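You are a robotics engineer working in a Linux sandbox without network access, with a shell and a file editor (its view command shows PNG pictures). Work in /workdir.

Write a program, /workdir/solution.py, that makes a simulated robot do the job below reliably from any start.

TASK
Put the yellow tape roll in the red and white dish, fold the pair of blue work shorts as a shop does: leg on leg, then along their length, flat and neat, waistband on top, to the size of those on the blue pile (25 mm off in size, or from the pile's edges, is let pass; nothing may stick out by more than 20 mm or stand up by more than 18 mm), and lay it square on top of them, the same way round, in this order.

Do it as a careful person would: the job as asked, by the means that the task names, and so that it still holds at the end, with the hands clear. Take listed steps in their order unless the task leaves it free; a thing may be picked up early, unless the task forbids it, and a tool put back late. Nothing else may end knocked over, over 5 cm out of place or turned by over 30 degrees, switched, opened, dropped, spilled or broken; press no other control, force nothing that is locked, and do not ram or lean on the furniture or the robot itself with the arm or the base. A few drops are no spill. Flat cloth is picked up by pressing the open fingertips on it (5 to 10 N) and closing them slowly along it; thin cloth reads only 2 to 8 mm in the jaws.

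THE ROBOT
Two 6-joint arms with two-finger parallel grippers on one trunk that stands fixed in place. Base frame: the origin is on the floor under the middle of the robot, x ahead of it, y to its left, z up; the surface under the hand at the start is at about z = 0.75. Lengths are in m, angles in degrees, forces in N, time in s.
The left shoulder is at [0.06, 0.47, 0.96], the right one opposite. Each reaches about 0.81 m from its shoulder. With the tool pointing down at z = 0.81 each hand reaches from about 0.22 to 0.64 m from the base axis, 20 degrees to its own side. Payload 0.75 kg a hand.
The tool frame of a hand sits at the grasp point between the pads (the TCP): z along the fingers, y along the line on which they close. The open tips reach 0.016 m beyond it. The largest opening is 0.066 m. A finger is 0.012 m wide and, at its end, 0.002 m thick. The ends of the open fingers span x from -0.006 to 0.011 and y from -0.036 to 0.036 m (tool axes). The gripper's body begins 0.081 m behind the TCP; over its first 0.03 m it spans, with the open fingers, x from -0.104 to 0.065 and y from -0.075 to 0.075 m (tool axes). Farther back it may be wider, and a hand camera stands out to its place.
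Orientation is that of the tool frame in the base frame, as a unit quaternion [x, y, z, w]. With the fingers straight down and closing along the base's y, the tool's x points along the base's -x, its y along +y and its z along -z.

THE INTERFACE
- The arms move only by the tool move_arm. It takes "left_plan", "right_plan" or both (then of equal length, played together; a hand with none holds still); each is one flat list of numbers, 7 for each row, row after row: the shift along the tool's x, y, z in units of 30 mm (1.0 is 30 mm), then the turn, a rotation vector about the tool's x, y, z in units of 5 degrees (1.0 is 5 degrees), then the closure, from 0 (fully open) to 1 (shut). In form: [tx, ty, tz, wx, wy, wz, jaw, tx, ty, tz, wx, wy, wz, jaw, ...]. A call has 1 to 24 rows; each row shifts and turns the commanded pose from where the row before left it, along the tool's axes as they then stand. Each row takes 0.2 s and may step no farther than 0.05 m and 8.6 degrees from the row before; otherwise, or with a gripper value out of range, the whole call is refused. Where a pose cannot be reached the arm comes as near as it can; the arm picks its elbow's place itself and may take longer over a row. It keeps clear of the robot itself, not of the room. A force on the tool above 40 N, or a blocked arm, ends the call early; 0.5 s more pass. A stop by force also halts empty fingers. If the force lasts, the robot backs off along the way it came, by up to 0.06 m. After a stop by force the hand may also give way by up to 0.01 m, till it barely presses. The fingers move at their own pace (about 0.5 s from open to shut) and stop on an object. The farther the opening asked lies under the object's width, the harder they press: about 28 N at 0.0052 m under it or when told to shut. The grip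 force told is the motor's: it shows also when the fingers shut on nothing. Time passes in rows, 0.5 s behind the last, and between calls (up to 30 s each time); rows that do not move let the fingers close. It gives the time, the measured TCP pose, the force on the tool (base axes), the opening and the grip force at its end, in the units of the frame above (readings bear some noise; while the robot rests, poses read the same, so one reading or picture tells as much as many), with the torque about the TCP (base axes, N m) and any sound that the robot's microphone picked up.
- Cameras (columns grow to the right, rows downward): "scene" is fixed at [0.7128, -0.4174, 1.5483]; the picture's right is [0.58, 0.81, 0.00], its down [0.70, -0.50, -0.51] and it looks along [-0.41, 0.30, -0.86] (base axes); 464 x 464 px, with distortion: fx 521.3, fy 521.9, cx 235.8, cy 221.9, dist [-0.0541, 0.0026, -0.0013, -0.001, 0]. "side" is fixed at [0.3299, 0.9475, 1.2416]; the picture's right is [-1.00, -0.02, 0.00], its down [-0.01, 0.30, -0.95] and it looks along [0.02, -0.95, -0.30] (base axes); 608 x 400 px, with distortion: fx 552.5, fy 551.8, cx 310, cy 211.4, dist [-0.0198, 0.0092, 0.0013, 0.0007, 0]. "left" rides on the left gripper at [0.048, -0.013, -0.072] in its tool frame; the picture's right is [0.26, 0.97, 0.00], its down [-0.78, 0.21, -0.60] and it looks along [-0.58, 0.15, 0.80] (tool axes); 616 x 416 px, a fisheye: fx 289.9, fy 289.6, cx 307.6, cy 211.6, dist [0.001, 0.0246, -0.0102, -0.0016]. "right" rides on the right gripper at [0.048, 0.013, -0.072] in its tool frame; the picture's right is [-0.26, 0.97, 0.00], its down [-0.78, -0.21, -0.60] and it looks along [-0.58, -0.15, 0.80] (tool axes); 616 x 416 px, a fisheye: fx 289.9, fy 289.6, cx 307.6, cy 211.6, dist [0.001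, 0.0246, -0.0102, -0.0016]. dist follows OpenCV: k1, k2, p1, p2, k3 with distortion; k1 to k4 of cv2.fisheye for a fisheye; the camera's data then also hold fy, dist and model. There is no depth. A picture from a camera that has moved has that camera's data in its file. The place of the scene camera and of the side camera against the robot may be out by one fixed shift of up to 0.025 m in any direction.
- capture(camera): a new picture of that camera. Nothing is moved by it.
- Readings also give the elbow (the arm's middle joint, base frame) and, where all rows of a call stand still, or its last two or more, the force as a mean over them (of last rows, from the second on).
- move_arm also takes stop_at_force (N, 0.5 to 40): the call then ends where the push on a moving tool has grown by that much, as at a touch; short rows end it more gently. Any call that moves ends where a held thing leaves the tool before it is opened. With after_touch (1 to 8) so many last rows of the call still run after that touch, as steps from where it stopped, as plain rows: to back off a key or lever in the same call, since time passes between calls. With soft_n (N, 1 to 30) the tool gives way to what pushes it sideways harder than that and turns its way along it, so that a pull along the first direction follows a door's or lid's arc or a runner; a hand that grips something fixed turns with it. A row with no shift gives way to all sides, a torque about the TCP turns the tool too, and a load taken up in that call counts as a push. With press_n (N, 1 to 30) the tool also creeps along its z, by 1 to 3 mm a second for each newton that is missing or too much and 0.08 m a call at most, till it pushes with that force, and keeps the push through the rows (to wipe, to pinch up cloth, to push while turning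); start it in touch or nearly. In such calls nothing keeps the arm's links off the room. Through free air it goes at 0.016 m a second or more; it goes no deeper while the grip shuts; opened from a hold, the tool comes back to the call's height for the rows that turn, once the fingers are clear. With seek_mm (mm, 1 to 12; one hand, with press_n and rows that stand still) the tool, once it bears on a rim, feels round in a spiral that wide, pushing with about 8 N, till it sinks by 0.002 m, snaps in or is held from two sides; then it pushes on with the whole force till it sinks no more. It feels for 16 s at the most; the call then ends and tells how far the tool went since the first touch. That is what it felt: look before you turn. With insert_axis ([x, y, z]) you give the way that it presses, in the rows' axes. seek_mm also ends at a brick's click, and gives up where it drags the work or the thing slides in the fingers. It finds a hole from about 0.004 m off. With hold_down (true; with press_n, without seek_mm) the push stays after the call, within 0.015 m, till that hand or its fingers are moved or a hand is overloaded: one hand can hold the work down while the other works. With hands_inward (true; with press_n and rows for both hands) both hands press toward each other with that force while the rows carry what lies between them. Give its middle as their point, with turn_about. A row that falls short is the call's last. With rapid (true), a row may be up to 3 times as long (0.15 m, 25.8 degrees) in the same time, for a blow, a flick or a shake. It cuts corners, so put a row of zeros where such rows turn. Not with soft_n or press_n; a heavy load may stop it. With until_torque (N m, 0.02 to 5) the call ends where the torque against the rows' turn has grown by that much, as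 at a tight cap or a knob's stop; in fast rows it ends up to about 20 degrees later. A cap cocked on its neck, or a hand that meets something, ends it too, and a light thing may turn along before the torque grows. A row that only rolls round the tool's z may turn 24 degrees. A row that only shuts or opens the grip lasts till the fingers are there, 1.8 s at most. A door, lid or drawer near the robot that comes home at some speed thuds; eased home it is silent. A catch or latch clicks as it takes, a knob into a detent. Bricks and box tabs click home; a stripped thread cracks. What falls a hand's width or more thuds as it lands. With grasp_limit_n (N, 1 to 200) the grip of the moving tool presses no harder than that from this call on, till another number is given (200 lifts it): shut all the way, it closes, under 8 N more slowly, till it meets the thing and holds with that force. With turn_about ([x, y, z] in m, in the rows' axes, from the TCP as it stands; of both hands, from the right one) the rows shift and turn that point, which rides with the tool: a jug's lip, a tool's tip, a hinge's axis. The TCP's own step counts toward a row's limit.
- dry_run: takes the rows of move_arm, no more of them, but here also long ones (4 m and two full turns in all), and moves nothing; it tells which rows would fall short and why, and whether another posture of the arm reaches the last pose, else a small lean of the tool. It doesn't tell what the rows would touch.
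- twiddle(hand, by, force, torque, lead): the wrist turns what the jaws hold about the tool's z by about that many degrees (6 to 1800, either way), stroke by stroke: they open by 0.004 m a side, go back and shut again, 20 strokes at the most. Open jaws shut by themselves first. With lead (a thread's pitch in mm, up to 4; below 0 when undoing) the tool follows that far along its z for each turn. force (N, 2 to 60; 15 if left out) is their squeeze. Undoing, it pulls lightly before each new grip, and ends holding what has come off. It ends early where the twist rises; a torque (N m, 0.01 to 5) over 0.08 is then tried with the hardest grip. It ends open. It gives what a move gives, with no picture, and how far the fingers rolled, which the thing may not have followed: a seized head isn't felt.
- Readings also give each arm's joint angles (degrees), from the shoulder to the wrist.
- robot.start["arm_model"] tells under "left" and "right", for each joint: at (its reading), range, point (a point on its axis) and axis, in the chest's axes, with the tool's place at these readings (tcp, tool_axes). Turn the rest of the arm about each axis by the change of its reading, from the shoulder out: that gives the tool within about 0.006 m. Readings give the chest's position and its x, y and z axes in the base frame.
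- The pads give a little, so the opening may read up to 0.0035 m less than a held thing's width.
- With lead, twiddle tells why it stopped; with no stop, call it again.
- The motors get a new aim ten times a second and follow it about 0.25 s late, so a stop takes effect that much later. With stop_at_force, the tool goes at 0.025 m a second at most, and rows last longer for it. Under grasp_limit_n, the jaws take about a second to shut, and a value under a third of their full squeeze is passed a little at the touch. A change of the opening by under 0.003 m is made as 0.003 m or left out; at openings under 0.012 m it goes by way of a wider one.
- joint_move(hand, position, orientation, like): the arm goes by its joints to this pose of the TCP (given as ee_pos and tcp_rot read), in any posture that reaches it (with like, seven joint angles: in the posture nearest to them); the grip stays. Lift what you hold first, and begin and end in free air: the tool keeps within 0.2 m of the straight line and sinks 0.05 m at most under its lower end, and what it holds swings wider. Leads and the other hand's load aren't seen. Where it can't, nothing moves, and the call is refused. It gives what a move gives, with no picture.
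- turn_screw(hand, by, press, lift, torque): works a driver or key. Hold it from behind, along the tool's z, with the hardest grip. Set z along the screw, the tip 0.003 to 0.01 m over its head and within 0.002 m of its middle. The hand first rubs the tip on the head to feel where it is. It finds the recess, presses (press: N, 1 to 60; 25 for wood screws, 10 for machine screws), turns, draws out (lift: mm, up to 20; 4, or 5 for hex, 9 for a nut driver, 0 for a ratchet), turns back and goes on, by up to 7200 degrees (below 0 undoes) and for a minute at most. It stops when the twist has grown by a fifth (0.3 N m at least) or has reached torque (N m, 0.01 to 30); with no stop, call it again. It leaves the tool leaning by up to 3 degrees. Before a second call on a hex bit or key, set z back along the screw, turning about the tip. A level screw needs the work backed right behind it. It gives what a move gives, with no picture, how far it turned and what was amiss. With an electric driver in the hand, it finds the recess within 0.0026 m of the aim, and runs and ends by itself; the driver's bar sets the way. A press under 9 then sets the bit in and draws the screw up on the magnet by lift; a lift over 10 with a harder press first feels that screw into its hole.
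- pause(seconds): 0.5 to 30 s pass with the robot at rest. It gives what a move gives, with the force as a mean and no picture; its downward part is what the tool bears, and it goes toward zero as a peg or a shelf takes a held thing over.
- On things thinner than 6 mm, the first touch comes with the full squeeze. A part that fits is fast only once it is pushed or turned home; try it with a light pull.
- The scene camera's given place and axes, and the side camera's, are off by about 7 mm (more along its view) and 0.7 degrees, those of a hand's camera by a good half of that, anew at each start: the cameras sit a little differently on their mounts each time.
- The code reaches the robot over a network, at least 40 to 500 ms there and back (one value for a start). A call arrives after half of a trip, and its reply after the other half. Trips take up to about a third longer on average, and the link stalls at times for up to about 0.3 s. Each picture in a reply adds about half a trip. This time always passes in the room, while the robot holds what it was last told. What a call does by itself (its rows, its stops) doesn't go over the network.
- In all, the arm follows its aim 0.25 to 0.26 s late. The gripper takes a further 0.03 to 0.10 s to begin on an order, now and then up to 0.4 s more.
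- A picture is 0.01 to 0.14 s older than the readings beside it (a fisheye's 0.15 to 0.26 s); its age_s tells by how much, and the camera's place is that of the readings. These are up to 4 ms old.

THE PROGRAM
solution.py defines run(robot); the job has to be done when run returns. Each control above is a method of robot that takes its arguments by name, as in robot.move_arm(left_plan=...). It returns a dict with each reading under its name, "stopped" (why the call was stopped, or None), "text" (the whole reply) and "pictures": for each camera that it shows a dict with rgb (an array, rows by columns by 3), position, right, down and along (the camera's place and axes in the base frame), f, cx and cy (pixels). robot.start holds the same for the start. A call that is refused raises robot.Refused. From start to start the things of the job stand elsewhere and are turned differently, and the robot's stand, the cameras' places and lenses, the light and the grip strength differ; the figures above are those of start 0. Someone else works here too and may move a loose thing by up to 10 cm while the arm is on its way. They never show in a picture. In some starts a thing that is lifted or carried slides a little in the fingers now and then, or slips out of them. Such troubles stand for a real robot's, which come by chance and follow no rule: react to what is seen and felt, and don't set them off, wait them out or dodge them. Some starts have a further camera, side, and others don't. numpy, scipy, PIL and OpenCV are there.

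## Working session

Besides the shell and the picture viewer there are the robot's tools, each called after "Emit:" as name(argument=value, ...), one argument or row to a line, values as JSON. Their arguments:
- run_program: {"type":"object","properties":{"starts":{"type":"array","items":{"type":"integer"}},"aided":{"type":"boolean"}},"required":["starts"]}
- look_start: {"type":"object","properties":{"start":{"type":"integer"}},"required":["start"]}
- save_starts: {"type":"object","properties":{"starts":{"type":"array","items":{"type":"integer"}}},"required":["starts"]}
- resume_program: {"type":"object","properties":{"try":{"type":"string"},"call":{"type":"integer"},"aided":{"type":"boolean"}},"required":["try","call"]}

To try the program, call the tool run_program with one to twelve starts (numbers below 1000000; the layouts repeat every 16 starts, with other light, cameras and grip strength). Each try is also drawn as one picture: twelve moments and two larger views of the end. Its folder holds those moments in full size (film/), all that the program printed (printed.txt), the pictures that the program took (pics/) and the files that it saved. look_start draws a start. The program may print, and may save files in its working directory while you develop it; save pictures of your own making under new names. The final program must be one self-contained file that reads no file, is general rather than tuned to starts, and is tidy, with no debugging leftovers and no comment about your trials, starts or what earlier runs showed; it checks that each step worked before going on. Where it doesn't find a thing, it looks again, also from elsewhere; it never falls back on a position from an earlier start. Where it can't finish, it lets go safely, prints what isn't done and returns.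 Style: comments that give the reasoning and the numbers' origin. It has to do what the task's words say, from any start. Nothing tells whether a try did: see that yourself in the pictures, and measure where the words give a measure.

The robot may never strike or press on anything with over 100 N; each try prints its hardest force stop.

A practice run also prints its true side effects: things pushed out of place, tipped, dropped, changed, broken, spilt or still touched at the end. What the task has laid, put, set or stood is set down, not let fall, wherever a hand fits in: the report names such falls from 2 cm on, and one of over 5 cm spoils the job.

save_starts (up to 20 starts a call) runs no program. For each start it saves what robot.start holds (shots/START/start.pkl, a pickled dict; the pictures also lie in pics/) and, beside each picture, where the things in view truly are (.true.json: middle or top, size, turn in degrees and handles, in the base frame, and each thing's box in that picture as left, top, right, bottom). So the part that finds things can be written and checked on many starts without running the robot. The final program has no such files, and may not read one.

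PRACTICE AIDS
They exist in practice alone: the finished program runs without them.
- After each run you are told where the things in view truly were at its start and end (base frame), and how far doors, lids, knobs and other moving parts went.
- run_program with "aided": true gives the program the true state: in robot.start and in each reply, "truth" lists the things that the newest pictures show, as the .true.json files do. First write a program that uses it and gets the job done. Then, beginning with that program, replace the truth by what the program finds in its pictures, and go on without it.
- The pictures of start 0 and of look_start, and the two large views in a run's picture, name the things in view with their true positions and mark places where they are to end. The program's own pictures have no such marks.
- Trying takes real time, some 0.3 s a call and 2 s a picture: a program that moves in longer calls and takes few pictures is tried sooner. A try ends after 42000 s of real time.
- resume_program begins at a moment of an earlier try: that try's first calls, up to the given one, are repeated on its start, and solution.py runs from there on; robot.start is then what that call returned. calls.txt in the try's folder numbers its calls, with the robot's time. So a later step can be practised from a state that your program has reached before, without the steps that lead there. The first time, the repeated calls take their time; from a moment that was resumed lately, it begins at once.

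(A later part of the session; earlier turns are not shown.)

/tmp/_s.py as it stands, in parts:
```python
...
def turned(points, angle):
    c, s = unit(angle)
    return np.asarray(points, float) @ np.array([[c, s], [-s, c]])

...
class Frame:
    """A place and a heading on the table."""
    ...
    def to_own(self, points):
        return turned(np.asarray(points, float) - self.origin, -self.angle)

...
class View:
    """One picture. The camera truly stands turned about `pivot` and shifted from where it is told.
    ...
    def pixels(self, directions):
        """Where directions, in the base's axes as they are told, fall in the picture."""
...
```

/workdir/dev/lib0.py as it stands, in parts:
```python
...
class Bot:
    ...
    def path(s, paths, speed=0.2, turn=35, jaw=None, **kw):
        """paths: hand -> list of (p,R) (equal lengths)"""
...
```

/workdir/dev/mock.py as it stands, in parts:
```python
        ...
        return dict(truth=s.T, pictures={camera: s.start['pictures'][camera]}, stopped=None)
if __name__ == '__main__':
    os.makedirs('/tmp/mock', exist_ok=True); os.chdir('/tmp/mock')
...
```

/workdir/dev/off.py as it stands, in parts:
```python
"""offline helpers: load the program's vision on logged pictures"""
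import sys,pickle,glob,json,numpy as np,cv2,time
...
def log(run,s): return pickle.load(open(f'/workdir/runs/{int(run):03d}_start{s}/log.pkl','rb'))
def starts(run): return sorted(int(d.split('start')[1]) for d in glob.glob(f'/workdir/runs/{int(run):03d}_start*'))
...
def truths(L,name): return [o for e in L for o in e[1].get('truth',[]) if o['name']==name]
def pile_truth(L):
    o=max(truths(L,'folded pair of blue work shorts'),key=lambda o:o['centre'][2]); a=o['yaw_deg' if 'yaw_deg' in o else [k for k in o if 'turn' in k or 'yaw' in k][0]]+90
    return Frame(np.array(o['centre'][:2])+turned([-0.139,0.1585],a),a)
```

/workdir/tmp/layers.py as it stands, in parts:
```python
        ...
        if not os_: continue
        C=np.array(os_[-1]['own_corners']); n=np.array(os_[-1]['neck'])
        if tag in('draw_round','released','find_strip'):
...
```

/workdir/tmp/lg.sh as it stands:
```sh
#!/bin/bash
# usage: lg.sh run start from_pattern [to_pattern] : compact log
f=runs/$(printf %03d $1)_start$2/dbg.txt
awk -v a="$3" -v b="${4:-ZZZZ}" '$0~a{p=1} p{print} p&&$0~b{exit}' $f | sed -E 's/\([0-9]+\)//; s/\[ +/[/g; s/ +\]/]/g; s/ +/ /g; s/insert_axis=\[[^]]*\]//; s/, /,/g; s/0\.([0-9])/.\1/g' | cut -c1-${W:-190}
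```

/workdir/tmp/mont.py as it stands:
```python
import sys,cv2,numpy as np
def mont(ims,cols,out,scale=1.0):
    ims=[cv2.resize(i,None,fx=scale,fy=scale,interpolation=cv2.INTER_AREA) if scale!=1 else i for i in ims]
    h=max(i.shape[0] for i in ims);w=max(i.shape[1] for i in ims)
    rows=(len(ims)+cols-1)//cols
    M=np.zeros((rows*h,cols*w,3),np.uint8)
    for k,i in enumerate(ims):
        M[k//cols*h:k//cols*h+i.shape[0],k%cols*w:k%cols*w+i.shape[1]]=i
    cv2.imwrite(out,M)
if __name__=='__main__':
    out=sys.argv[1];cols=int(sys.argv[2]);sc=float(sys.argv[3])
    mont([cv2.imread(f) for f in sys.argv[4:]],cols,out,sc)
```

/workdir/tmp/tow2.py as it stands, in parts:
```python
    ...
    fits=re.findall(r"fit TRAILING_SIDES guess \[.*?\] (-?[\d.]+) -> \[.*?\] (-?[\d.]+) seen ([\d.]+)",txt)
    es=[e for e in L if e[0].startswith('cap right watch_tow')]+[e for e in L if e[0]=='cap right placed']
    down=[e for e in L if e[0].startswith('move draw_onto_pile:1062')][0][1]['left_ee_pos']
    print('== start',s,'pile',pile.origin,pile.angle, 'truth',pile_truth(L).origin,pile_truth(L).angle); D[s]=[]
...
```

View /workdir/tmp/a.png

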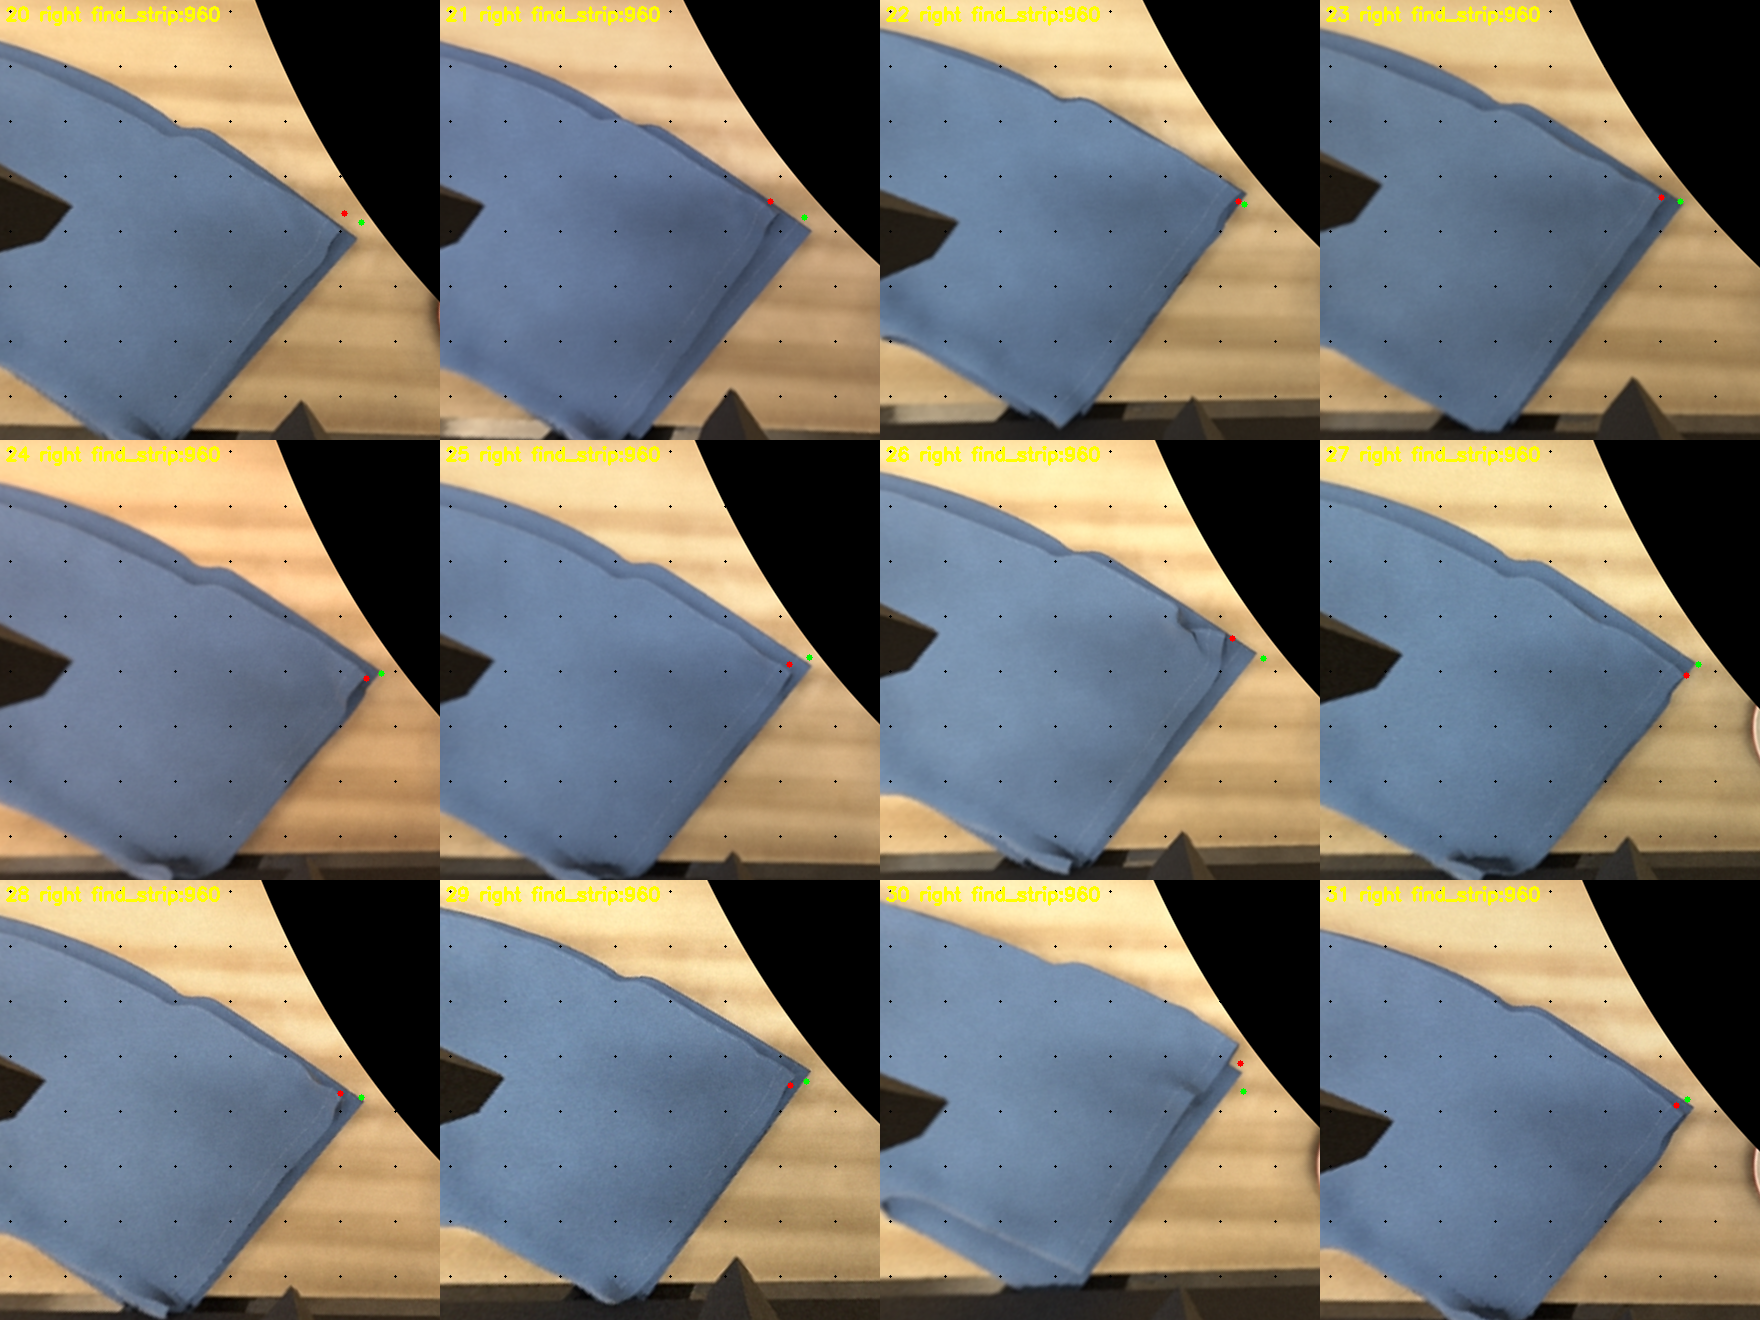

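```bash
cd /workdir; cat > tmp/tow3.py <<'P'
import sys,re; sys.path.insert(0,'dev')
from off import *
run=int(sys.argv[1]); mm=lambda a:np.round(np.array(a)*1000).astype(int).tolist()
NOM=np.array([(0.004,-0.004),(0.004,-0.285),(0.276,-0.006),(0.278,-0.197),(0.198,-0.317)])
def rigid(A,B):
    a=A-A.mean(0);b=B-B.mean(0); ang=np.degrees(np.arctan2((a[:,0]*b[:,1]-a[:,1]*b[:,0]).sum(),(a*b).sum())); return ang,B.mean(0)-A.mean(0),turned(b,-ang)-a
fr=lambda o:Frame(np.array(o['centre'][:2])+turned([-0.139,0.1585],o['yaw']+90),o['yaw']+90)
def marks(o,p):
    E=p.to_own(np.array(o['corners'])[:,:2]); C=p.to_own(np.array(o['own_corners']+[o['neck']])[:,:2])
    near=lambda q:E[np.linalg.norm(E-q,axis=1).argmin()]
    return np.array([near(NOM[0]),near(NOM[1]),C[4],C[2],C[1]])
if __name__=='__main__':
  for s in starts(run):
    L=log(run,s); P=[o for o in truths(L,'folded pair of blue work shorts') if o['centre'][2]>0.77]; p=fr(P[0])
    moved=[]
    for e in L:
        for o in e[1].get('truth',[]):
            if o['name'].startswith('folded') and o['centre'][2]>0.77 and 'right' in e[0]: moved.append(int(round(1000*np.linalg.norm(np.array(o['centre'])-P[0]['centre']))))
    S={e[0].split()[2]:o for e in L if e[0].startswith('cap') for o in e[1].get('truth',[]) if o['name'].startswith('pair')}
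    if 'placed' not in S: print(s,'-'); continue
    a,c,res=rigid(NOM,marks(S['end'],p)); a0,c0,_=rigid(NOM,marks(S['placed'],p))
    rel=[e for e in L if e[0].startswith('move draw_onto_pile') and e[1]['left_gripper_width']>0.02][0][1]['left_ee_pos']
    print(s,'pile %.3f %.3f %2.0f'%(*P[0]['centre'][:2],p.angle),'angle %.1f (%.1f)'%(a,a0),'centre',mm(c),mm(c0),'tcp',mm(p.to_own(rel[:2])),'res',str(mm(res)).replace(', ',','),'moved',moved[-11:-4] if max(moved)>1 else '')
P
python tmp/tow3.py 17; W=170 tmp/lg.sh 17 26 "find_corner.* move R" "== take_hem" | grep -v "^.*cap" | cut -c1-230; grep SHORT runs/017_start30/dbg.txt | grep -v SHORTS | cut -c1-260;  grep SHORT runs/017_start26/dbg.txt | grep -v SHORTS | sed 's/.*SHORT//'
```

```text
20 pile 0.386 0.521  1 angle -3.6 (-4.0) centre [-1, -14] [1, -14] tcp [32, -40] res [[6,-4],[-1,-5],[-2,10],[14,6],[-18,-7]] moved 
21 pile 0.364 0.530  6 angle -2.8 (-3.9) centre [-2, -6] [1, -4] tcp [31, -33] res [[3,-6],[-9,-5],[5,12],[13,7],[-11,-9]] moved 
22 pile 0.373 0.540  1 angle -2.9 (-3.4) centre [-10, -9] [-8, -7] tcp [26, -46] res [[10,-5],[-2,-2],[-6,0],[9,9],[-10,-3]] moved 
23 pile 0.353 0.547  1 angle -6.5 (-6.9) centre [-12, -7] [-11, -7] tcp [25, -44] res [[3,-1],[-8,-1],[-2,3],[3,-2],[4,1]] moved 
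24 pile 0.421 0.521 -1 angle -5.0 (-5.1) centre [11, -3] [11, -3] tcp [39, -43] res [[-4,-19],[-42,3],[-4,-83],[30,38],[21,61]] moved [0, 0, 0, 12, 23, 23, 23]
25 pile 0.362 0.539  1 angle -6.1 (-6.4) centre [-8, -9] [-7, -9] tcp [35, -45] res [[-1,-7],[-5,6],[0,-1],[5,-3],[2,4]] moved 
26 pile 0.463 0.520  0 angle -4.0 (-4.1) centre [6, -4] [6, -5] tcp [31, -43] res [[3,1],[1,-1],[-4,2],[0,-5],[0,3]] moved 
27 pile 0.454 0.536 -4 angle -2.8 (-1.4) centre [3, -3] [9, -7] tcp [33, -44] res [[-6,-13],[-10,15],[0,-3],[7,-7],[8,8]] moved 
28 pile 0.376 0.515  0 angle -3.8 (-4.0) centre [-1, -10] [1, -10] tcp [32, -46] res [[8,-3],[-7,-10],[1,11],[13,11],[-15,-9]] moved 
29 pile 0.385 0.527  2 angle -4.9 (-5.1) centre [-3, -5] [-1, -5] tcp [30, -48] res [[2,1],[4,-5],[-1,0],[5,2],[-10,1]] moved [0, 0, 19, 19, 19, 19, 19]
30 pile 0.490 0.530  6 angle 0.8 (0.7) centre [10, 2] [11, 2] tcp [28, -38] res [[8,2],[-4,-7],[-1,-8],[-12,3],[9,10]] moved 
31 pile 0.442 0.519  5 angle -3.3 (-3.4) centre [7, -8] [7, -8] tcp [34, -40] res [[-1,-2],[-9,-5],[1,-9],[16,10],[-6,5]] moved [0, 1, 4, 6, 6, 6, 6]
 45 t=46.4 find_corner:825 move R n=9 p=[.27 .098 .858] d=[2 -6 -10] F=[-6 -19 -1] w=.0660 g=0 
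 fit HEM_CORNER guess [.214 .137] 32.9 -> [.216 .137] 3.7 seen .12 right w=[2.7 2.4 -1.1] dp=[-0. 0. -0.]
 47 t=47.5 approach:662 move R n=2 p=[.256 .123 .785] d=[3 -1 0] F=[1 -1 3] w=.0460 g=0 
 48 t=48.3 touch:653 move R n=1 p=[.255 .124 .771] d=[3 -1 3] F=[-2 -5 5] w=.0460 g=0 
 49 t=49.1 touch:656 grip R n=4 p=[.255 .124 .771] d=[3 -1 2] F=[-2 -8 5] w=.0460 g=0 press_n=7 SHORT right row 1 (row 1: the arm would meet the robot's body; short by .0
 50 t=5.2 pinch:670 grip R n=2 p=[.255 .124 .771] d=[-1 0 0] F=[-2 -13 6] w=.0332 g=1 press_n=7 SHORT right row 1 (row 1: the arm would meet the robot's body; short by .0
 51 t=51.2 pinch:671 shut R n=1 p=[.255 .125 .771] d=[1 0 0] F=[-3 -13 7] w=.0029 g=29 
 52 t=52.6 draw_round:904 move L n=4 p=[.667 .179 .813] d=[0 -1 -5] F=[-2 0 -6] w=.0026 g=29 
 52 t=52.6 draw_round:904 move R n=4 p=[.255 .13 .864] d=[0 5 4] F=[-1 -2 -4] w=.0029 g=29 
 53 t=57.2 draw_round:916 move L n=20 p=[.292 .374 .874] d=[8 -6 18] F=[8 -7 -4] w=.0026 g=29 
 53 t=57.2 draw_round:916 move R n=20 p=[.133 -.021 1.033] d=[2 6 10] F=[2 20 4] w=.0029 g=29 
 fit LOWER_HALF guess [.128 -.068] 54.0 -> [.128 -.078] 5.7 seen .71 scene w=[.2 -.1 .5] dp=[-5. 9. 5.]
 55 t=61.8 lay_flap:933 move L n=19 p=[.537 .173 .789] d=[-4 3 -1] F=[-19 11 3] w=.0026 g=29 
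 55 t=61.8 lay_flap:933 move R n=19 p=[.355 -.216 .797] d=[-2 4 7] F=[1 2 4] w=.0029 g=29 
 56 t=62.5 lay_flap:934 settle R n=1 p=[.358 -.219 .79] d=[0 1 0] F=[0 3 4] w=.0029 g=29 
 57 t=63.5 lay_flap:935 grip L n=1 p=[.539 .172 .79] d=[1 0 0] F=[-1 1 3] w=.0255 g=0 
 57 t=63.5 lay_flap:935 grip R n=1 p=[.358 -.221 .788] d=[0 -1 -2] F=[-3 -1 2] w=.0462 g=0 
 58 t=65.4 lay_flap:937 move L n=5 p=[.575 .143 .855] d=[0 1 -9] F=[-2 0 -6] w=.0255 g=0 
 58 t=65.4 lay_flap:937 move R n=5 p=[.356 -.224 .855] d=[-1 -4 -5] F=[-1 0 -7] w=.0462 g=0 
== lay_flap
 60 t=69.2 approach:662 move L n=16 p=[.413 .094 .798] d=[5 0 11] F=[3 -2 4] w=.0396 g=0 
 60 t=69.2 approach:662 move R n=16 p=[.288 -.141 .791] d=[4 1 4] F=[0 3 4] w=.0403 g=0 
 61 t=7.0 touch:652 settle L n=1 p=[.409 .095 .787] d=[1 1 0] F=[2 -2 3] w=.0396 g=0 
 61 t=7.0 touch:652 settle R n=1 p=[.285 -.142 .786] d=[0 0 -1] F=[2 2 4] w=.0403 g=0 
 62 t=7.8 touch:653 move L n=1 p=[.408 .094 .771] d=[0 0 0] F=[1 1 5] w=.0396 g=0 
 62 t=7.8 touch:653 move R n=1 p=[.284 -.142 .772] d=[0 -1 1] F=[2 2 4] w=.0403 g=0 
 63 t=72.2 touch:656 grip L n=4 p=[.408 .094 .771] d=[1 0 0] F=[-7 8 7] w=.0396 g=0 press_n=2 
 63 t=72.2 touch:656 grip R n=4 p=[.284 -.142 .77] d=[0 0 -1] F=[1 0 6] w=.0403 g=0 press_n=2 
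 64 t=73.2 stroke_outward:952 move L n=2 p=[.407 .095 .78] d=[-1 1 2] F=[-6 7 -2] w=.0396 g=0 
 64 t=73.2 stroke_outward:952 move R n=2 p=[.282 -.146 .775] d=[-2 -4 -3] F=[0 -2 -6] w=.0403 g=0 
 65 t=74.2 stroke_outward:952 move L n=2 p=[.431 .071 .774] d=[-4 -1 -4] F=[-12 14 1] w=.0396 g=0 
 65 t=74.2 stroke_outward:952 move R n=2 p=[.309 -.164 .776] d=[-3 0 -2] F=[-1 -1 0] w=.0403 g=0 
 66 t=75.3 stroke_outward:952 move L n=2 p=[.464 .044 .777] d=[-2 -2 -2] F=[-14 14 2] w=.0396 g=0 
 66 t=75.3 stroke_outward:952 move R n=2 p=[.34 -.189 .778] d=[-2 0 0] F=[-2 -1 -4] w=.0403 g=0 
 67 t=76.3 stroke_outward:952 move L n=2 p=[.496 .022 .778] d=[-1 1 -1] F=[-13 13 4] w=.0396 g=0 
 67 t=76.3 stroke_outward:952 move R n=2 p=[.373 -.213 .779] d=[-1 2 1] F=[-3 -3 1] w=.0403 g=0 
 68 t=77.3 stroke_outward:952 move L n=2 p=[.526 -.004 .777] d=[-1 0 -2] F=[-13 13 3] w=.0396 g=0 
 68 t=77.3 stroke_outward:952 move R n=2 p=[.405 -.238 .779] d=[1 2 1] F=[-9 -4 2] w=.0403 g=0 
 69 t=78.3 stroke_outward:953 move L n=2 p=[.515 .008 .83] d=[3 0 -8] F=[-2 3 -5] w=.0396 g=0 
 69 t=78.3 stroke_outward:953 move R n=2 p=[.391 -.229 .836] d=[1 -2 -3] F=[0 -1 -5] w=.0403 g=0 
 70 t=81.9 find_pile:705 move L n=14 p=[.379 .56 1.136] d=[-1 0 6] F=[-4 -2 -8] w=.0656 g=0 
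 fit PILE guess [.33 .702] -6.0 -> [.324 .68] .3 seen .89 left w=[-1.4 -3.1 4.3] dp=[0. 0. 2.]
 72 t=83.7 approach:662 move R n=5 p=[.352 -.044 .788] d=[2 -4 1] F=[-7 -12 3] w=.0403 g=0 
 73 t=84.5 touch:653 move R n=1 p=[.351 -.041 .772] d=[2 -1 1] F=[-7 -11 5] w=.0403 g=0 
 74 t=85.8 touch:656 grip R n=4 p=[.352 -.04 .77] d=[2 0 -1] F=[-8 -12 7] w=.0400 g=0 press_n=2 
 75 t=86.8 stroke_outward:952 move R n=2 p=[.354 -.038 .783] d=[4 2 5] F=[-4 -6 -2] w=.0403 g=0 
 76 t=87.8 stroke_outward:952 move R n=2 p=[.376 -.058 .776] d=[-1 4 -2] F=[8 12 -3] w=.0403 g=0 
 77 t=88.7 stroke_outward:952 move R n=2 p=[.407 -.086 .775] d=[-1 1 -4] F=[10 12 -5] w=.0403 g=0 
 78 t=89.7 stroke_outward:952 move R n=2 p=[.436 -.115 .775] d=[-3 -2 -4] F=[3 3 0] w=.0403 g=0 
 79 t=9.7 stroke_outward:952 move R n=2 p=[.468 -.139 .777] d=[-2 -1 -2] F=[-4 -3 1] w=.0403 g=0 
 80 t=91.6 stroke_outward:953 move R n=2 p=[.457 -.129 .835] d=[3 -3 -3] F=[0 0 -6] w=.0403 g=0 
 81 t=94.0 find_strip:958 move L n=9 p=[.38 .186 1.051] d=[1 4 1] F=[-10 9 -7] w=.0656 g=0 
 81 t=94.0 find_strip:958 move R n=9 p=[.355 -.213 1.055] d=[1 -1 5] F=[5 4 -1] w=.0660 g=0 
 fit STRIP guess [.116 -.09] 5.7 -> [.121 -.09] 51.6 seen 1.36 left w=[-3.7 -1.6 4.] dp=[-1. 3. 7.] right w=[2.8 2.3 -1.4] dp=[1. -3. 2.] scene w=[.2 -.1 .3] dp=[-9. 6. 4
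 85 t=96.5 approach:662 move L n=7 p=[.28 .049 .794] d=[5 -1 7] F=[2 -3 4] w=.0656 g=0 
 85 t=96.5 approach:662 move R n=7 p=[.436 -.089 .791] d=[-2 2 4] F=[-6 -6 2] w=.0660 g=0 
 86 t=97.2 touch:652 settle L n=1 p=[.275 .048 .785] d=[1 -1 -2] F=[2 -3 3] w=.0656 g=0 
 86 t=97.2 touch:652 settle R n=1 p=[.439 -.091 .786] d=[1 0 -1] F=[-8 -6 3] w=.0660 g=0 
 87 t=98.0 touch:653 move L n=1 p=[.274 .049 .771] d=[0 0 0] F=[0 0 7] w=.0656 g=0 
 87 t=98.0 touch:653 move R n=1 p=[.441 -.09 .773] d=[3 2 2] F=[0 0 4] w=.0660 g=0 
 88 t=99.4 touch:656 grip L n=4 p=[.275 .048 .77] d=[1 -1 -1] F=[-2 6 14] w=.0656 g=0 press_n=8 
 88 t=99.4 touch:656 grip R n=4 p=[.442 -.088 .769] d=[3 3 -2] F=[-2 -4 12] w=.0660 g=0 press_n=8 
 89 t=10.7 touch:656 grip L n=4 p=[.275 .048 .77] d=[1 -1 0] F=[-1 3 12] w=.0658 g=0 press_n=8 
 89 t=10.7 touch:656 grip R n=4 p=[.442 -.088 .769] d=[3 3 0] F=[-8 -7 11] w=.0660 g=0 press_n=8 
 90 t=103.4 pinch:670 grip L n=3 p=[.276 .048 .77] d=[2 -2 0] F=[-1 1 6] w=.0207 g=4 press_n=8 
 90 t=103.4 pinch:670 grip R n=3 p=[.442 -.087 .769] d=[4 4 0] F=[-6 -5 11] w=.0251 g=3 press_n=8 
 91 t=104.8 pinch:671 shut L n=1 p=[.276 .046 .77] d=[1 -3 0] F=[-2 4 12] w=.0079 g=26 
 91 t=104.8 pinch:671 shut R n=1 p=[.441 -.085 .769] d=[3 6 0] F=[-4 -3 11] w=.0081 g=26 
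 92 t=106.6 fold_along_length:1020 move L n=6 p=[.3 .072 .917] d=[-2 -3 -3] F=[0 1 -7] w=.0075 g=25 
 92 t=106.6 fold_along_length:1020 move R n=6 p=[.471 -.052 .933] d=[4 4 13] F=[-12 -10 -5] w=.0073 g=24 
 93 t=111.1 fold_along_length:1023 move L n=20 p=[.609 .077 1.041] d=[-2 -6 1] F=[-7 4 0] w=.0059 g=20 
 93 t=111.1 fold_along_length:1023 move R n=20 p=[.457 -.057 1.034] d=[2 1 -6] F=[-11 -14 -9] w=.0064 g=21 
 94 t=114.8 fold_along_length:1025 move L n=14 p=[.433 .279 .799] d=[2 -4 4] F=[11 -6 -5] w=.0055 g=19 
 94 t=114.8 fold_along_length:1025 move R n=14 p=[.28 .142 .792] d=[5 0 -3] F=[1 3 3] w=.0064 g=20 
 95 t=12.4 fold_along_length:1028 grip R n=1 p=[.279 .142 .792] d=[1 0 -2] F=[-1 -4 2] w=.0334 g=0 
 96 t=122.0 fold_along_length:1029 move R n=5 p=[.293 .125 .925] d=[-1 5 -5] F=[6 20 0] w=.0332 g=0 
== fold_along_length
 98 t=123.8 draw_onto_pile:1073 move L n=5 p=[.434 .28 .856] d=[2 0 1] F=[12 -6 -4] w=.0055 g=19 
 98 t=123.8 draw_onto_pile:1073 move R n=5 p=[.418 -.032 1.048] d=[-2 -2 -2] F=[-2 1 -5] w=.0660 g=0 
 fit PILE guess [.324 .68] .3 -> [.324 .68] .3 seen .26 right w=[2.4 2.5 -1.6] dp=[0. -0. -1.]
100 t=126.9 draw_onto_pile:1082 move L n=12 p=[.631 .438 .85] d=[-4 -4 -5] F=[-23 -1 -2] w=.0055 g=19 
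103 t=128.9 draw_onto_pile:1082 move L n=6 p=[.517 .521 .854] d=[2 -3 -1] F=[15 0 -3] w=.0051 g=18 
106 t=13.3 draw_onto_pile:1082 move L n=3 p=[.457 .564 .856] d=[2 -2 1] F=[13 1 -4] w=.0051 g=18 
109 t=131.6 draw_onto_pile:1082 move L n=2 p=[.415 .593 .857] d=[1 0 2] F=[12 1 -3] w=.0051 g=19 
112 t=132.9 draw_onto_pile:1082 move L n=3 p=[.357 .634 .824] d=[3 0 2] F=[11 3 -3] w=.0051 g=18 
115 t=134.2 draw_onto_pile:1087 grip L n=1 p=[.355 .636 .823] d=[-1 2 -1] F=[9 4 -5] w=.0330 g=0 
116 t=135.5 draw_onto_pile:1088 move L n=4 p=[.375 .637 .957] d=[-9 3 -5] F=[0 0 -6] w=.0330 g=0 
== draw_onto_pile
118 t=136.8 _body:1192 move L n=3 p=[.461 .605 1.048] d=[-3 5 -2] F=[-11 -3 -6] w=.0660 g=0 
120 t=138.8 _press:1173 move L n=7 p=[.579 .506 .864] d=[-2 1 2] F=[-14 -1 0] w=.0260 g=0 
121 t=14.2 _press:1174 move L n=4 p=[.587 .505 .807] d=[6 1 5] F=[4 0 5] w=.0260 g=0 
122 t=141.6 _press:1175 grip L n=4 p=[.586 .506 .806] d=[6 1 4] F=[4 1 4] w=.0260 g=0 
123 t=142.6 _press:1176 move L n=2 p=[.582 .506 .855] d=[2 1 -7] F=[-2 1 -5] w=.0260 g=0 
125 t=145.6 _press:1173 move L n=12 p=[.357 .627 .877] d=[7 -3 7] F=[10 5 -2] w=.0601 g=0 
126 t=147.2 _press:1174 move L n=5 p=[.352 .629 .813] d=[2 0 3] F=[2 1 5] w=.0601 g=0 
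127 t=148.6 _press:1175 grip L n=4 p=[.351 .629 .813] d=[2 0 3] F=[2 1 5] w=.0601 g=0 
128 t=149.6 _press:1176 move L n=2 p=[.346 .628 .867] d=[-3 -2 -3] F=[-1 -2 -6] w=.0601 g=0 
130 t=151.2 _press:1173 move L n=5 p=[.35 .444 .874] d=[0 4 4] F=[-1 0 -5] w=.0601 g=0 
131 t=152.8 _press:1174 move L n=5 p=[.356 .441 .813] d=[6 1 3] F=[4 0 6] w=.0601 g=0 
132 t=154.2 _press:1175 grip L n=4 p=[.355 .44 .811] d=[5 0 1] F=[3 1 6] w=.0601 g=0 
133 t=155.1 _press:1176 move L n=2 p=[.349 .442 .867] d=[-1 2 -3] F=[-2 -1 -6] w=.0601 g=0 
135 t=156.6 _press:1173 move L n=4 p=[.347 .535 .868] d=[-3 -5 -2] F=[-4 -1 -2] w=.0601 g=0 
136 t=158.0 _press:1174 move L n=4 p=[.356 .541 .815] d=[6 1 5] F=[3 0 5] w=.0601 g=0 
137 t=159.3 _press:1175 grip L n=4 p=[.355 .54 .814] d=[5 0 4] F=[2 0 5] w=.0601 g=0 
138 t=16.3 _press:1176 move L n=2 p=[.35 .54 .869] d=[0 0 -1] F=[-1 -1 -8] w=.0601 g=0 
140 t=163.4 _press:1173 move L n=12 p=[.485 .651 .872] d=[1 -2 1] F=[-10 -5 -1] w=.0601 g=0 
141 t=164.8 _press:1174 move L n=4 p=[.49 .653 .816] d=[6 0 5] F=[3 1 3] w=.0601 g=0 
142 t=166.1 _press:1175 grip L n=4 p=[.489 .652 .814] d=[5 0 4] F=[2 1 4] w=.0601 g=0 
143 t=167.1 _press:1176 move L n=2 p=[.484 .652 .867] d=[0 -1 -3] F=[-1 -1 -6] w=.0601 g=0 
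145 t=168.8 _body:1200 move L n=5 p=[.484 .585 1.08] d=[-1 5 0] F=[0 1 -6] w=.0660 g=0 
 53 t=74.0(998) draw_round:904 move L n=5 p=[0.653 0.182 0.805] d=[-4  0 -8] F=[ 1  0 -7] w=0.0029 g=32  SHORT right row 5 (row 5: joint 2 at its end (1 is at the shoulder); short by 0.028 m and 1.0 degrees)
 53 t=74.0(998) draw_round:904 move R n=5 p=[0.283 0.104 0.834] d=[  0   0 -26] F=[ 4 10 -4] w=0.0031 g=33  SHORT right row 5 (row 5: joint 2 at its end (1 is at the shoulder); short by 0.028 m and 1.0 degrees)
 right row 1 (row 1: the arm would meet the robot's body; short by 0.0 m and 0.0 degrees)
 right row 1 (row 1: the arm would meet the robot's body; short by 0.0 m and 0.0 degrees)
```

```bash
cd /workdir; python - <<'P'
import sys; sys.path.insert(0,'dev'); sys.path.insert(0,'tmp')
from off import *
from mont import mont
ims=[]
for s in (29,25,31):
    L=log(17,s); es=[e for e in L if e[0] in('cap right tow','cap right placed')]
    for i,e in enumerate(es):
        if i==3: continue
        im=cv2.cvtColor(np.asarray(e[1]['pictures']['right']['rgb']),cv2.COLOR_RGB2BGR)
        v=View('right',e[1]['pictures']['right'],np.zeros(6),np.ones(6))
        c=v.pixels(np.array([0.45,0.42,0.78])-v.told)
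        im=cv2.rotate(cv2.getRectSubPix(im,(260,170),(float(c[0]),float(c[1]))),cv2.ROTATE_180) if False else cv2.getRectSubPix(im,(260,170),(float(c[0]),float(c[1])))
        im=cv2.resize(im,None,fx=1.5,fy=1.5,interpolation=cv2.INTER_CUBIC)
        cv2.putText(im,f'{s} {i}',(5,25),0,0.7,(0,255,255),2); ims.append(im)
mont(ims,5,'tmp/a.png',1)
P
```

```text
(no output)
```

View /workdir/tmp/a.png

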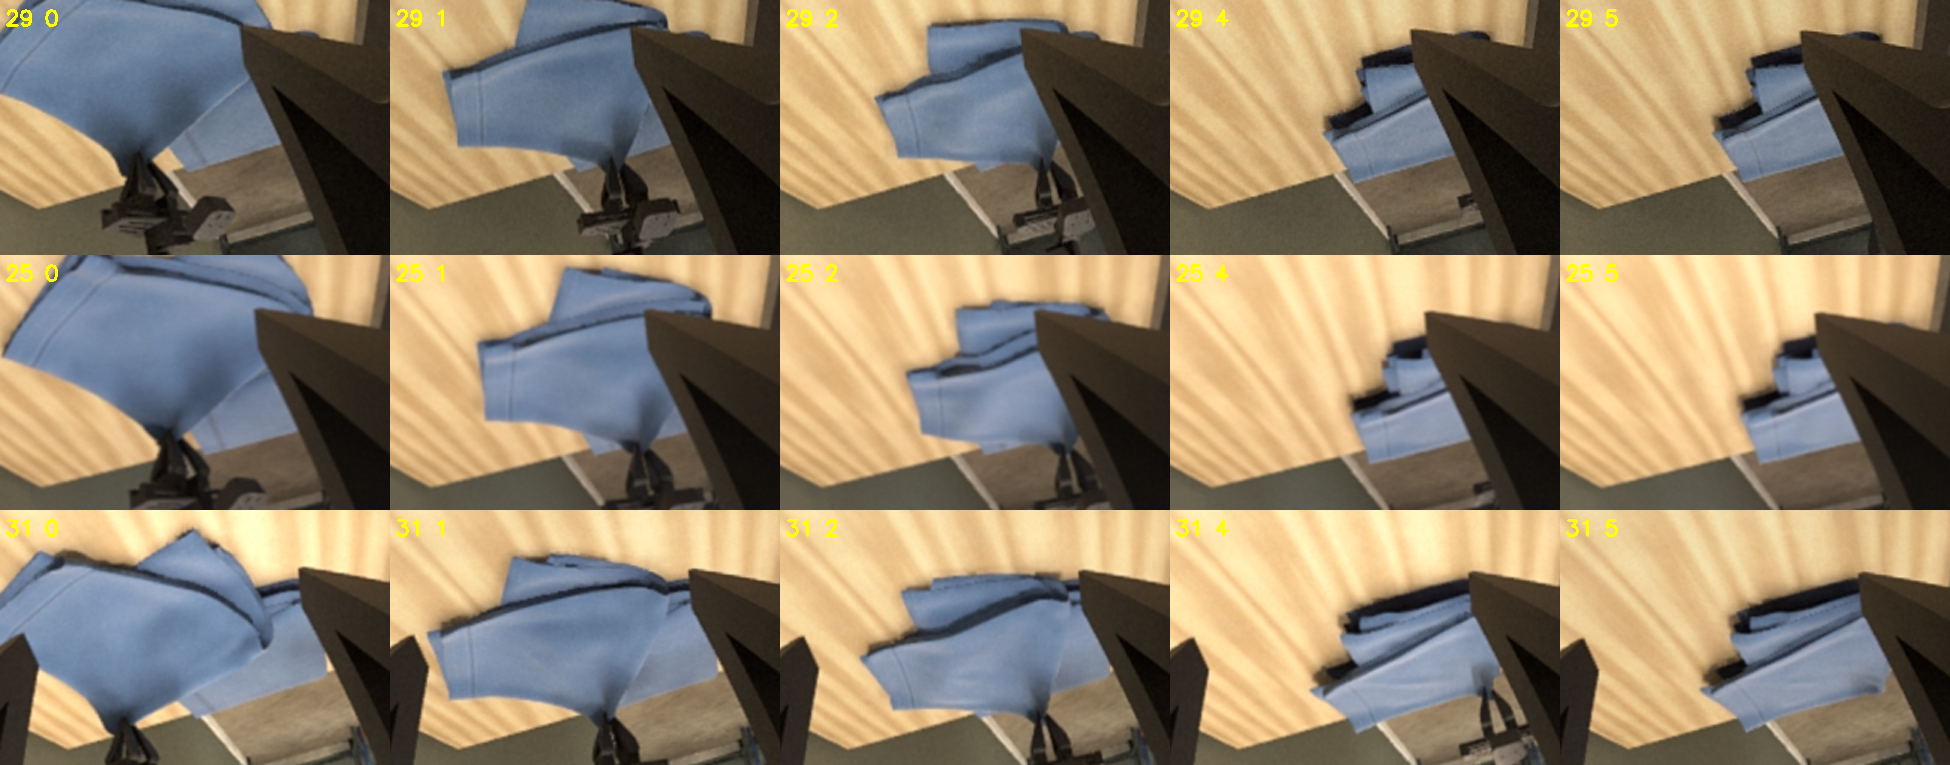

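```bash
cd /workdir && wc -l src/*.py dev/hook.py dev/g3.py && cat src/a_base.py
```

```text
  174 src/a_base.py
  277 src/b_vision.py
  222 src/c_arms.py
  123 src/d_tape.py
  230 src/e_fold.py
   58 src/f_pile.py
   69 dev/hook.py
   43 dev/g3.py
 1196 total
"""Put the tape roll in the dish, fold the shorts and lay them on the pile.

Lengths are in m and angles in degrees; headings count from the base's x toward its y.
"""
import re

import cv2
import numpy as np
from scipy.optimize import least_squares
from scipy.spatial.transform import Rotation

HANDS = ('left', 'right')
SHOULDER = {'left': np.array([0.06, 0.47, 0.96]), 'right': np.array([0.06, -0.47, 0.96])}
TABLE = 0.75
OPEN = 0.066         # largest opening
TIP = 0.016          # the fingertips reach this far beyond the TCP
WRIST = 0.2          # from the wrist's axis to the TCP
REACH = 0.582        # shoulder to wrist; the links add up to 0.606, the rest keeps the elbow bent
UP = np.array([0.0, 0.0, 1.0])


class Failed(Exception):
    """A step did not work, even when it was tried again."""


# ---------------------------------------------------------------- geometry

def unit(heading):
    return np.array([np.cos(np.radians(heading)), np.sin(np.radians(heading))])


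def heading_of(vector):
    return np.degrees(np.arctan2(vector[1], vector[0]))


def wrap(angle):
    return (angle + 180) % 360 - 180


def turned(points, angle):
    c, s = unit(angle)
    return np.asarray(points, float) @ np.array([[c, s], [-s, c]])


def xyz(xy, z=0.0):
    return np.array([xy[0], xy[1], z])


def rotation(vector):
    return Rotation.from_rotvec(vector).as_matrix()


def leaning(lean, toward):
    """The rotation that swings downward fingers by `lean` toward a heading."""
    return rotation(xyz(unit(toward - 90)) * np.radians(lean))


def tool(yaw, lean=0.0, toward=None):
    """Fingers down, the camera looking toward `yaw` and the jaws closing across that heading."""
    down = rotation(UP * np.radians(yaw)) @ np.diag([-1.0, 1.0, -1.0])
    return leaning(lean, yaw if toward is None else toward) @ down


def in_reach(hand, position, axes, reach=REACH):
    return np.linalg.norm(position - WRIST * axes[:, 2] - SHOULDER[hand]) <= reach


def reaching(hand, position, axes, toward=None, reach=REACH):
    """The pose with the fingers leaning, away from the shoulder if not told, just as far as the reach needs."""
    position = np.array(position, float)
    toward = heading_of(position - SHOULDER[hand]) if toward is None else toward
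    for lean in range(65):
        leant = leaning(lean, toward) @ axes
        if in_reach(hand, position, leant, reach):
            break
    return position, leant


def tips_at(point, axes, side=0.0):
    """The pose that puts the fingertips on a point; their middle lies 3 mm along the tool's x."""
    return point - axes @ [0.003, side, TIP], axes


def raised(pose, height):
    return pose[0] + height * UP, pose[1]


def trailing(axis, step, length):
    """The heading of a cloth's axis after its front was drawn by a step: it swings into line like a trailer."""
    way = heading_of(step)
    lag = np.tan(np.radians(wrap(way - axis)) / 2) * np.exp(-np.linalg.norm(step) / length)
    return way - 2 * np.degrees(np.arctan(lag))


class Frame:
    """A place and a heading on the table."""

    def __init__(self, origin, angle):
        self.origin = np.array(origin[:2], float)
        self.angle = float(angle)

    def to_base(self, points):
        return self.origin + turned(points, self.angle)

    def to_own(self, points):
        return turned(np.asarray(points, float) - self.origin, -self.angle)

    def at(self, u, v, z):
        return xyz(self.to_base([u, v]), z)


class Shape:
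    """An outline, counter-clockwise in its own frame, and the heights of its bottom and top."""

    def __init__(self, corners, bottom, top):
        self.corners = np.array(corners, float)
        self.heights = (bottom, top)
        sides = np.diff(self.corners, axis=0)
        self.lengths = np.linalg.norm(sides, axis=1)
        self.along = sides / self.lengths[:, None]
        self.normals = turned(self.along, -90)

    def nearest(self, points, normals):
        """For each edge point: the nearest side that faces its way, and the distance to it."""
        offsets = points[:, None] - self.corners[:-1]
        run = np.clip((offsets * self.along).sum(2), 0, self.lengths)
        distance = np.linalg.norm(offsets - run[..., None] * self.along, axis=2)
        distance[normals @ self.normals.T < 0.6] = 1.0
        return distance.argmin(1), distance.min(1)

    def coverage(self, points, within=0.012):
        """The length of outline that has edge points near it."""
        marks = np.concatenate([start + np.arange(0.005, length, 0.01)[:, None] * along
                                for start, length, along in zip(self.corners, self.lengths, self.along)])
        if not len(points):
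            return 0.0
        return 0.01 * np.sum(np.linalg.norm(marks[:, None] - points, axis=2).min(1) < within)


# ---------------------------------------------------------------- the things' shapes
# The outlines were traced in the hand cameras' pictures. In the shorts' frame u runs from the
# middle of the hem to the waistband and v to the left of that.

LENGTH = 0.48
HEM = 0.317          # half width at the hem
WAIST = 0.194        # half width at the waistband
CROSS = 0.202        # the cross fold's u: it leaves the waist half as long as the pile, 0.278
SIDE = np.array([(0, HEM), (0.168, 0.299), (0.188, 0.283), (0.215, 0.283), (0.28, 0.268),
                 (0.34, 0.247), (0.40, 0.217), (0.44, 0.195), (LENGTH, WAIST)])
INSEAM = np.array([(0.188, 0), (0.181, 0.010), (0.165, 0.018), (0, 0.036)])
RIGHT_HALF = np.vstack([INSEAM, SIDE, [(LENGTH, 0)]]) * [1, -1]
SHORTS = Shape(np.vstack([RIGHT_HALF, RIGHT_HALF[-2::-1] * [1, -1]]), 0.752, 0.754)
LOWER_HALF = Shape(np.vstack([[(0, -0.1)], SIDE * [1, -1], [(LENGTH, -0.08)]]), 0.752, 0.754)
STRIP = Shape(np.vstack([RIGHT_HALF, RIGHT_HALF[:1]]), 0.752, 0.758)
# The two corners that are picked up, each with its origin in the corner.
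HEM_CORNER = Shape([(0.07, -0.0075), (0, 0), (0, -0.05)], 0.752, 0.754)
WAIST_CORNER = Shape([(0, -0.08), (0, 0), (-0.04, 0.001), (-0.08, 0.023), (-0.14, 0.053)], 0.752, 0.758)
# Folded, the origin is where the two folds meet; u runs to the waistband, the notch is at -v.
FOLDED = np.array([(0, 0), (0, -0.285), (0.034, -0.299), (0.202, -0.317), (0.202, -0.215),
                   (0.238, -0.195), (0.278, -0.194), (0.278, 0), (0, 0)])
PILE_TOP = 0.782
PILE = Shape([(0.006, -0.004), (-0.006, -0.274), (0.005, -0.286), (0.04, -0.297), (0.175, -0.306),
              (0.197, -0.286), (0.197, -0.212), (0.22, -0.201), (0.267, -0.196), (0.272, -0.003),
              (0.006, -0.004)], 0.754, 0.778)
# The sides that stay on the table while the folded pair is drawn by its corner.
TRAILING_SIDES = Shape(np.vstack([[(0, -0.2)], FOLDED[1:-2], [(0.278, -0.05)]]), 0.753, 0.762)

TAPE_RADII = (0.017, 0.031)
TAPE_HEIGHT = 0.019
DISH_RADIUS = 0.06
DISH_RIM = 0.785
DISH_FLOOR = 0.758
```

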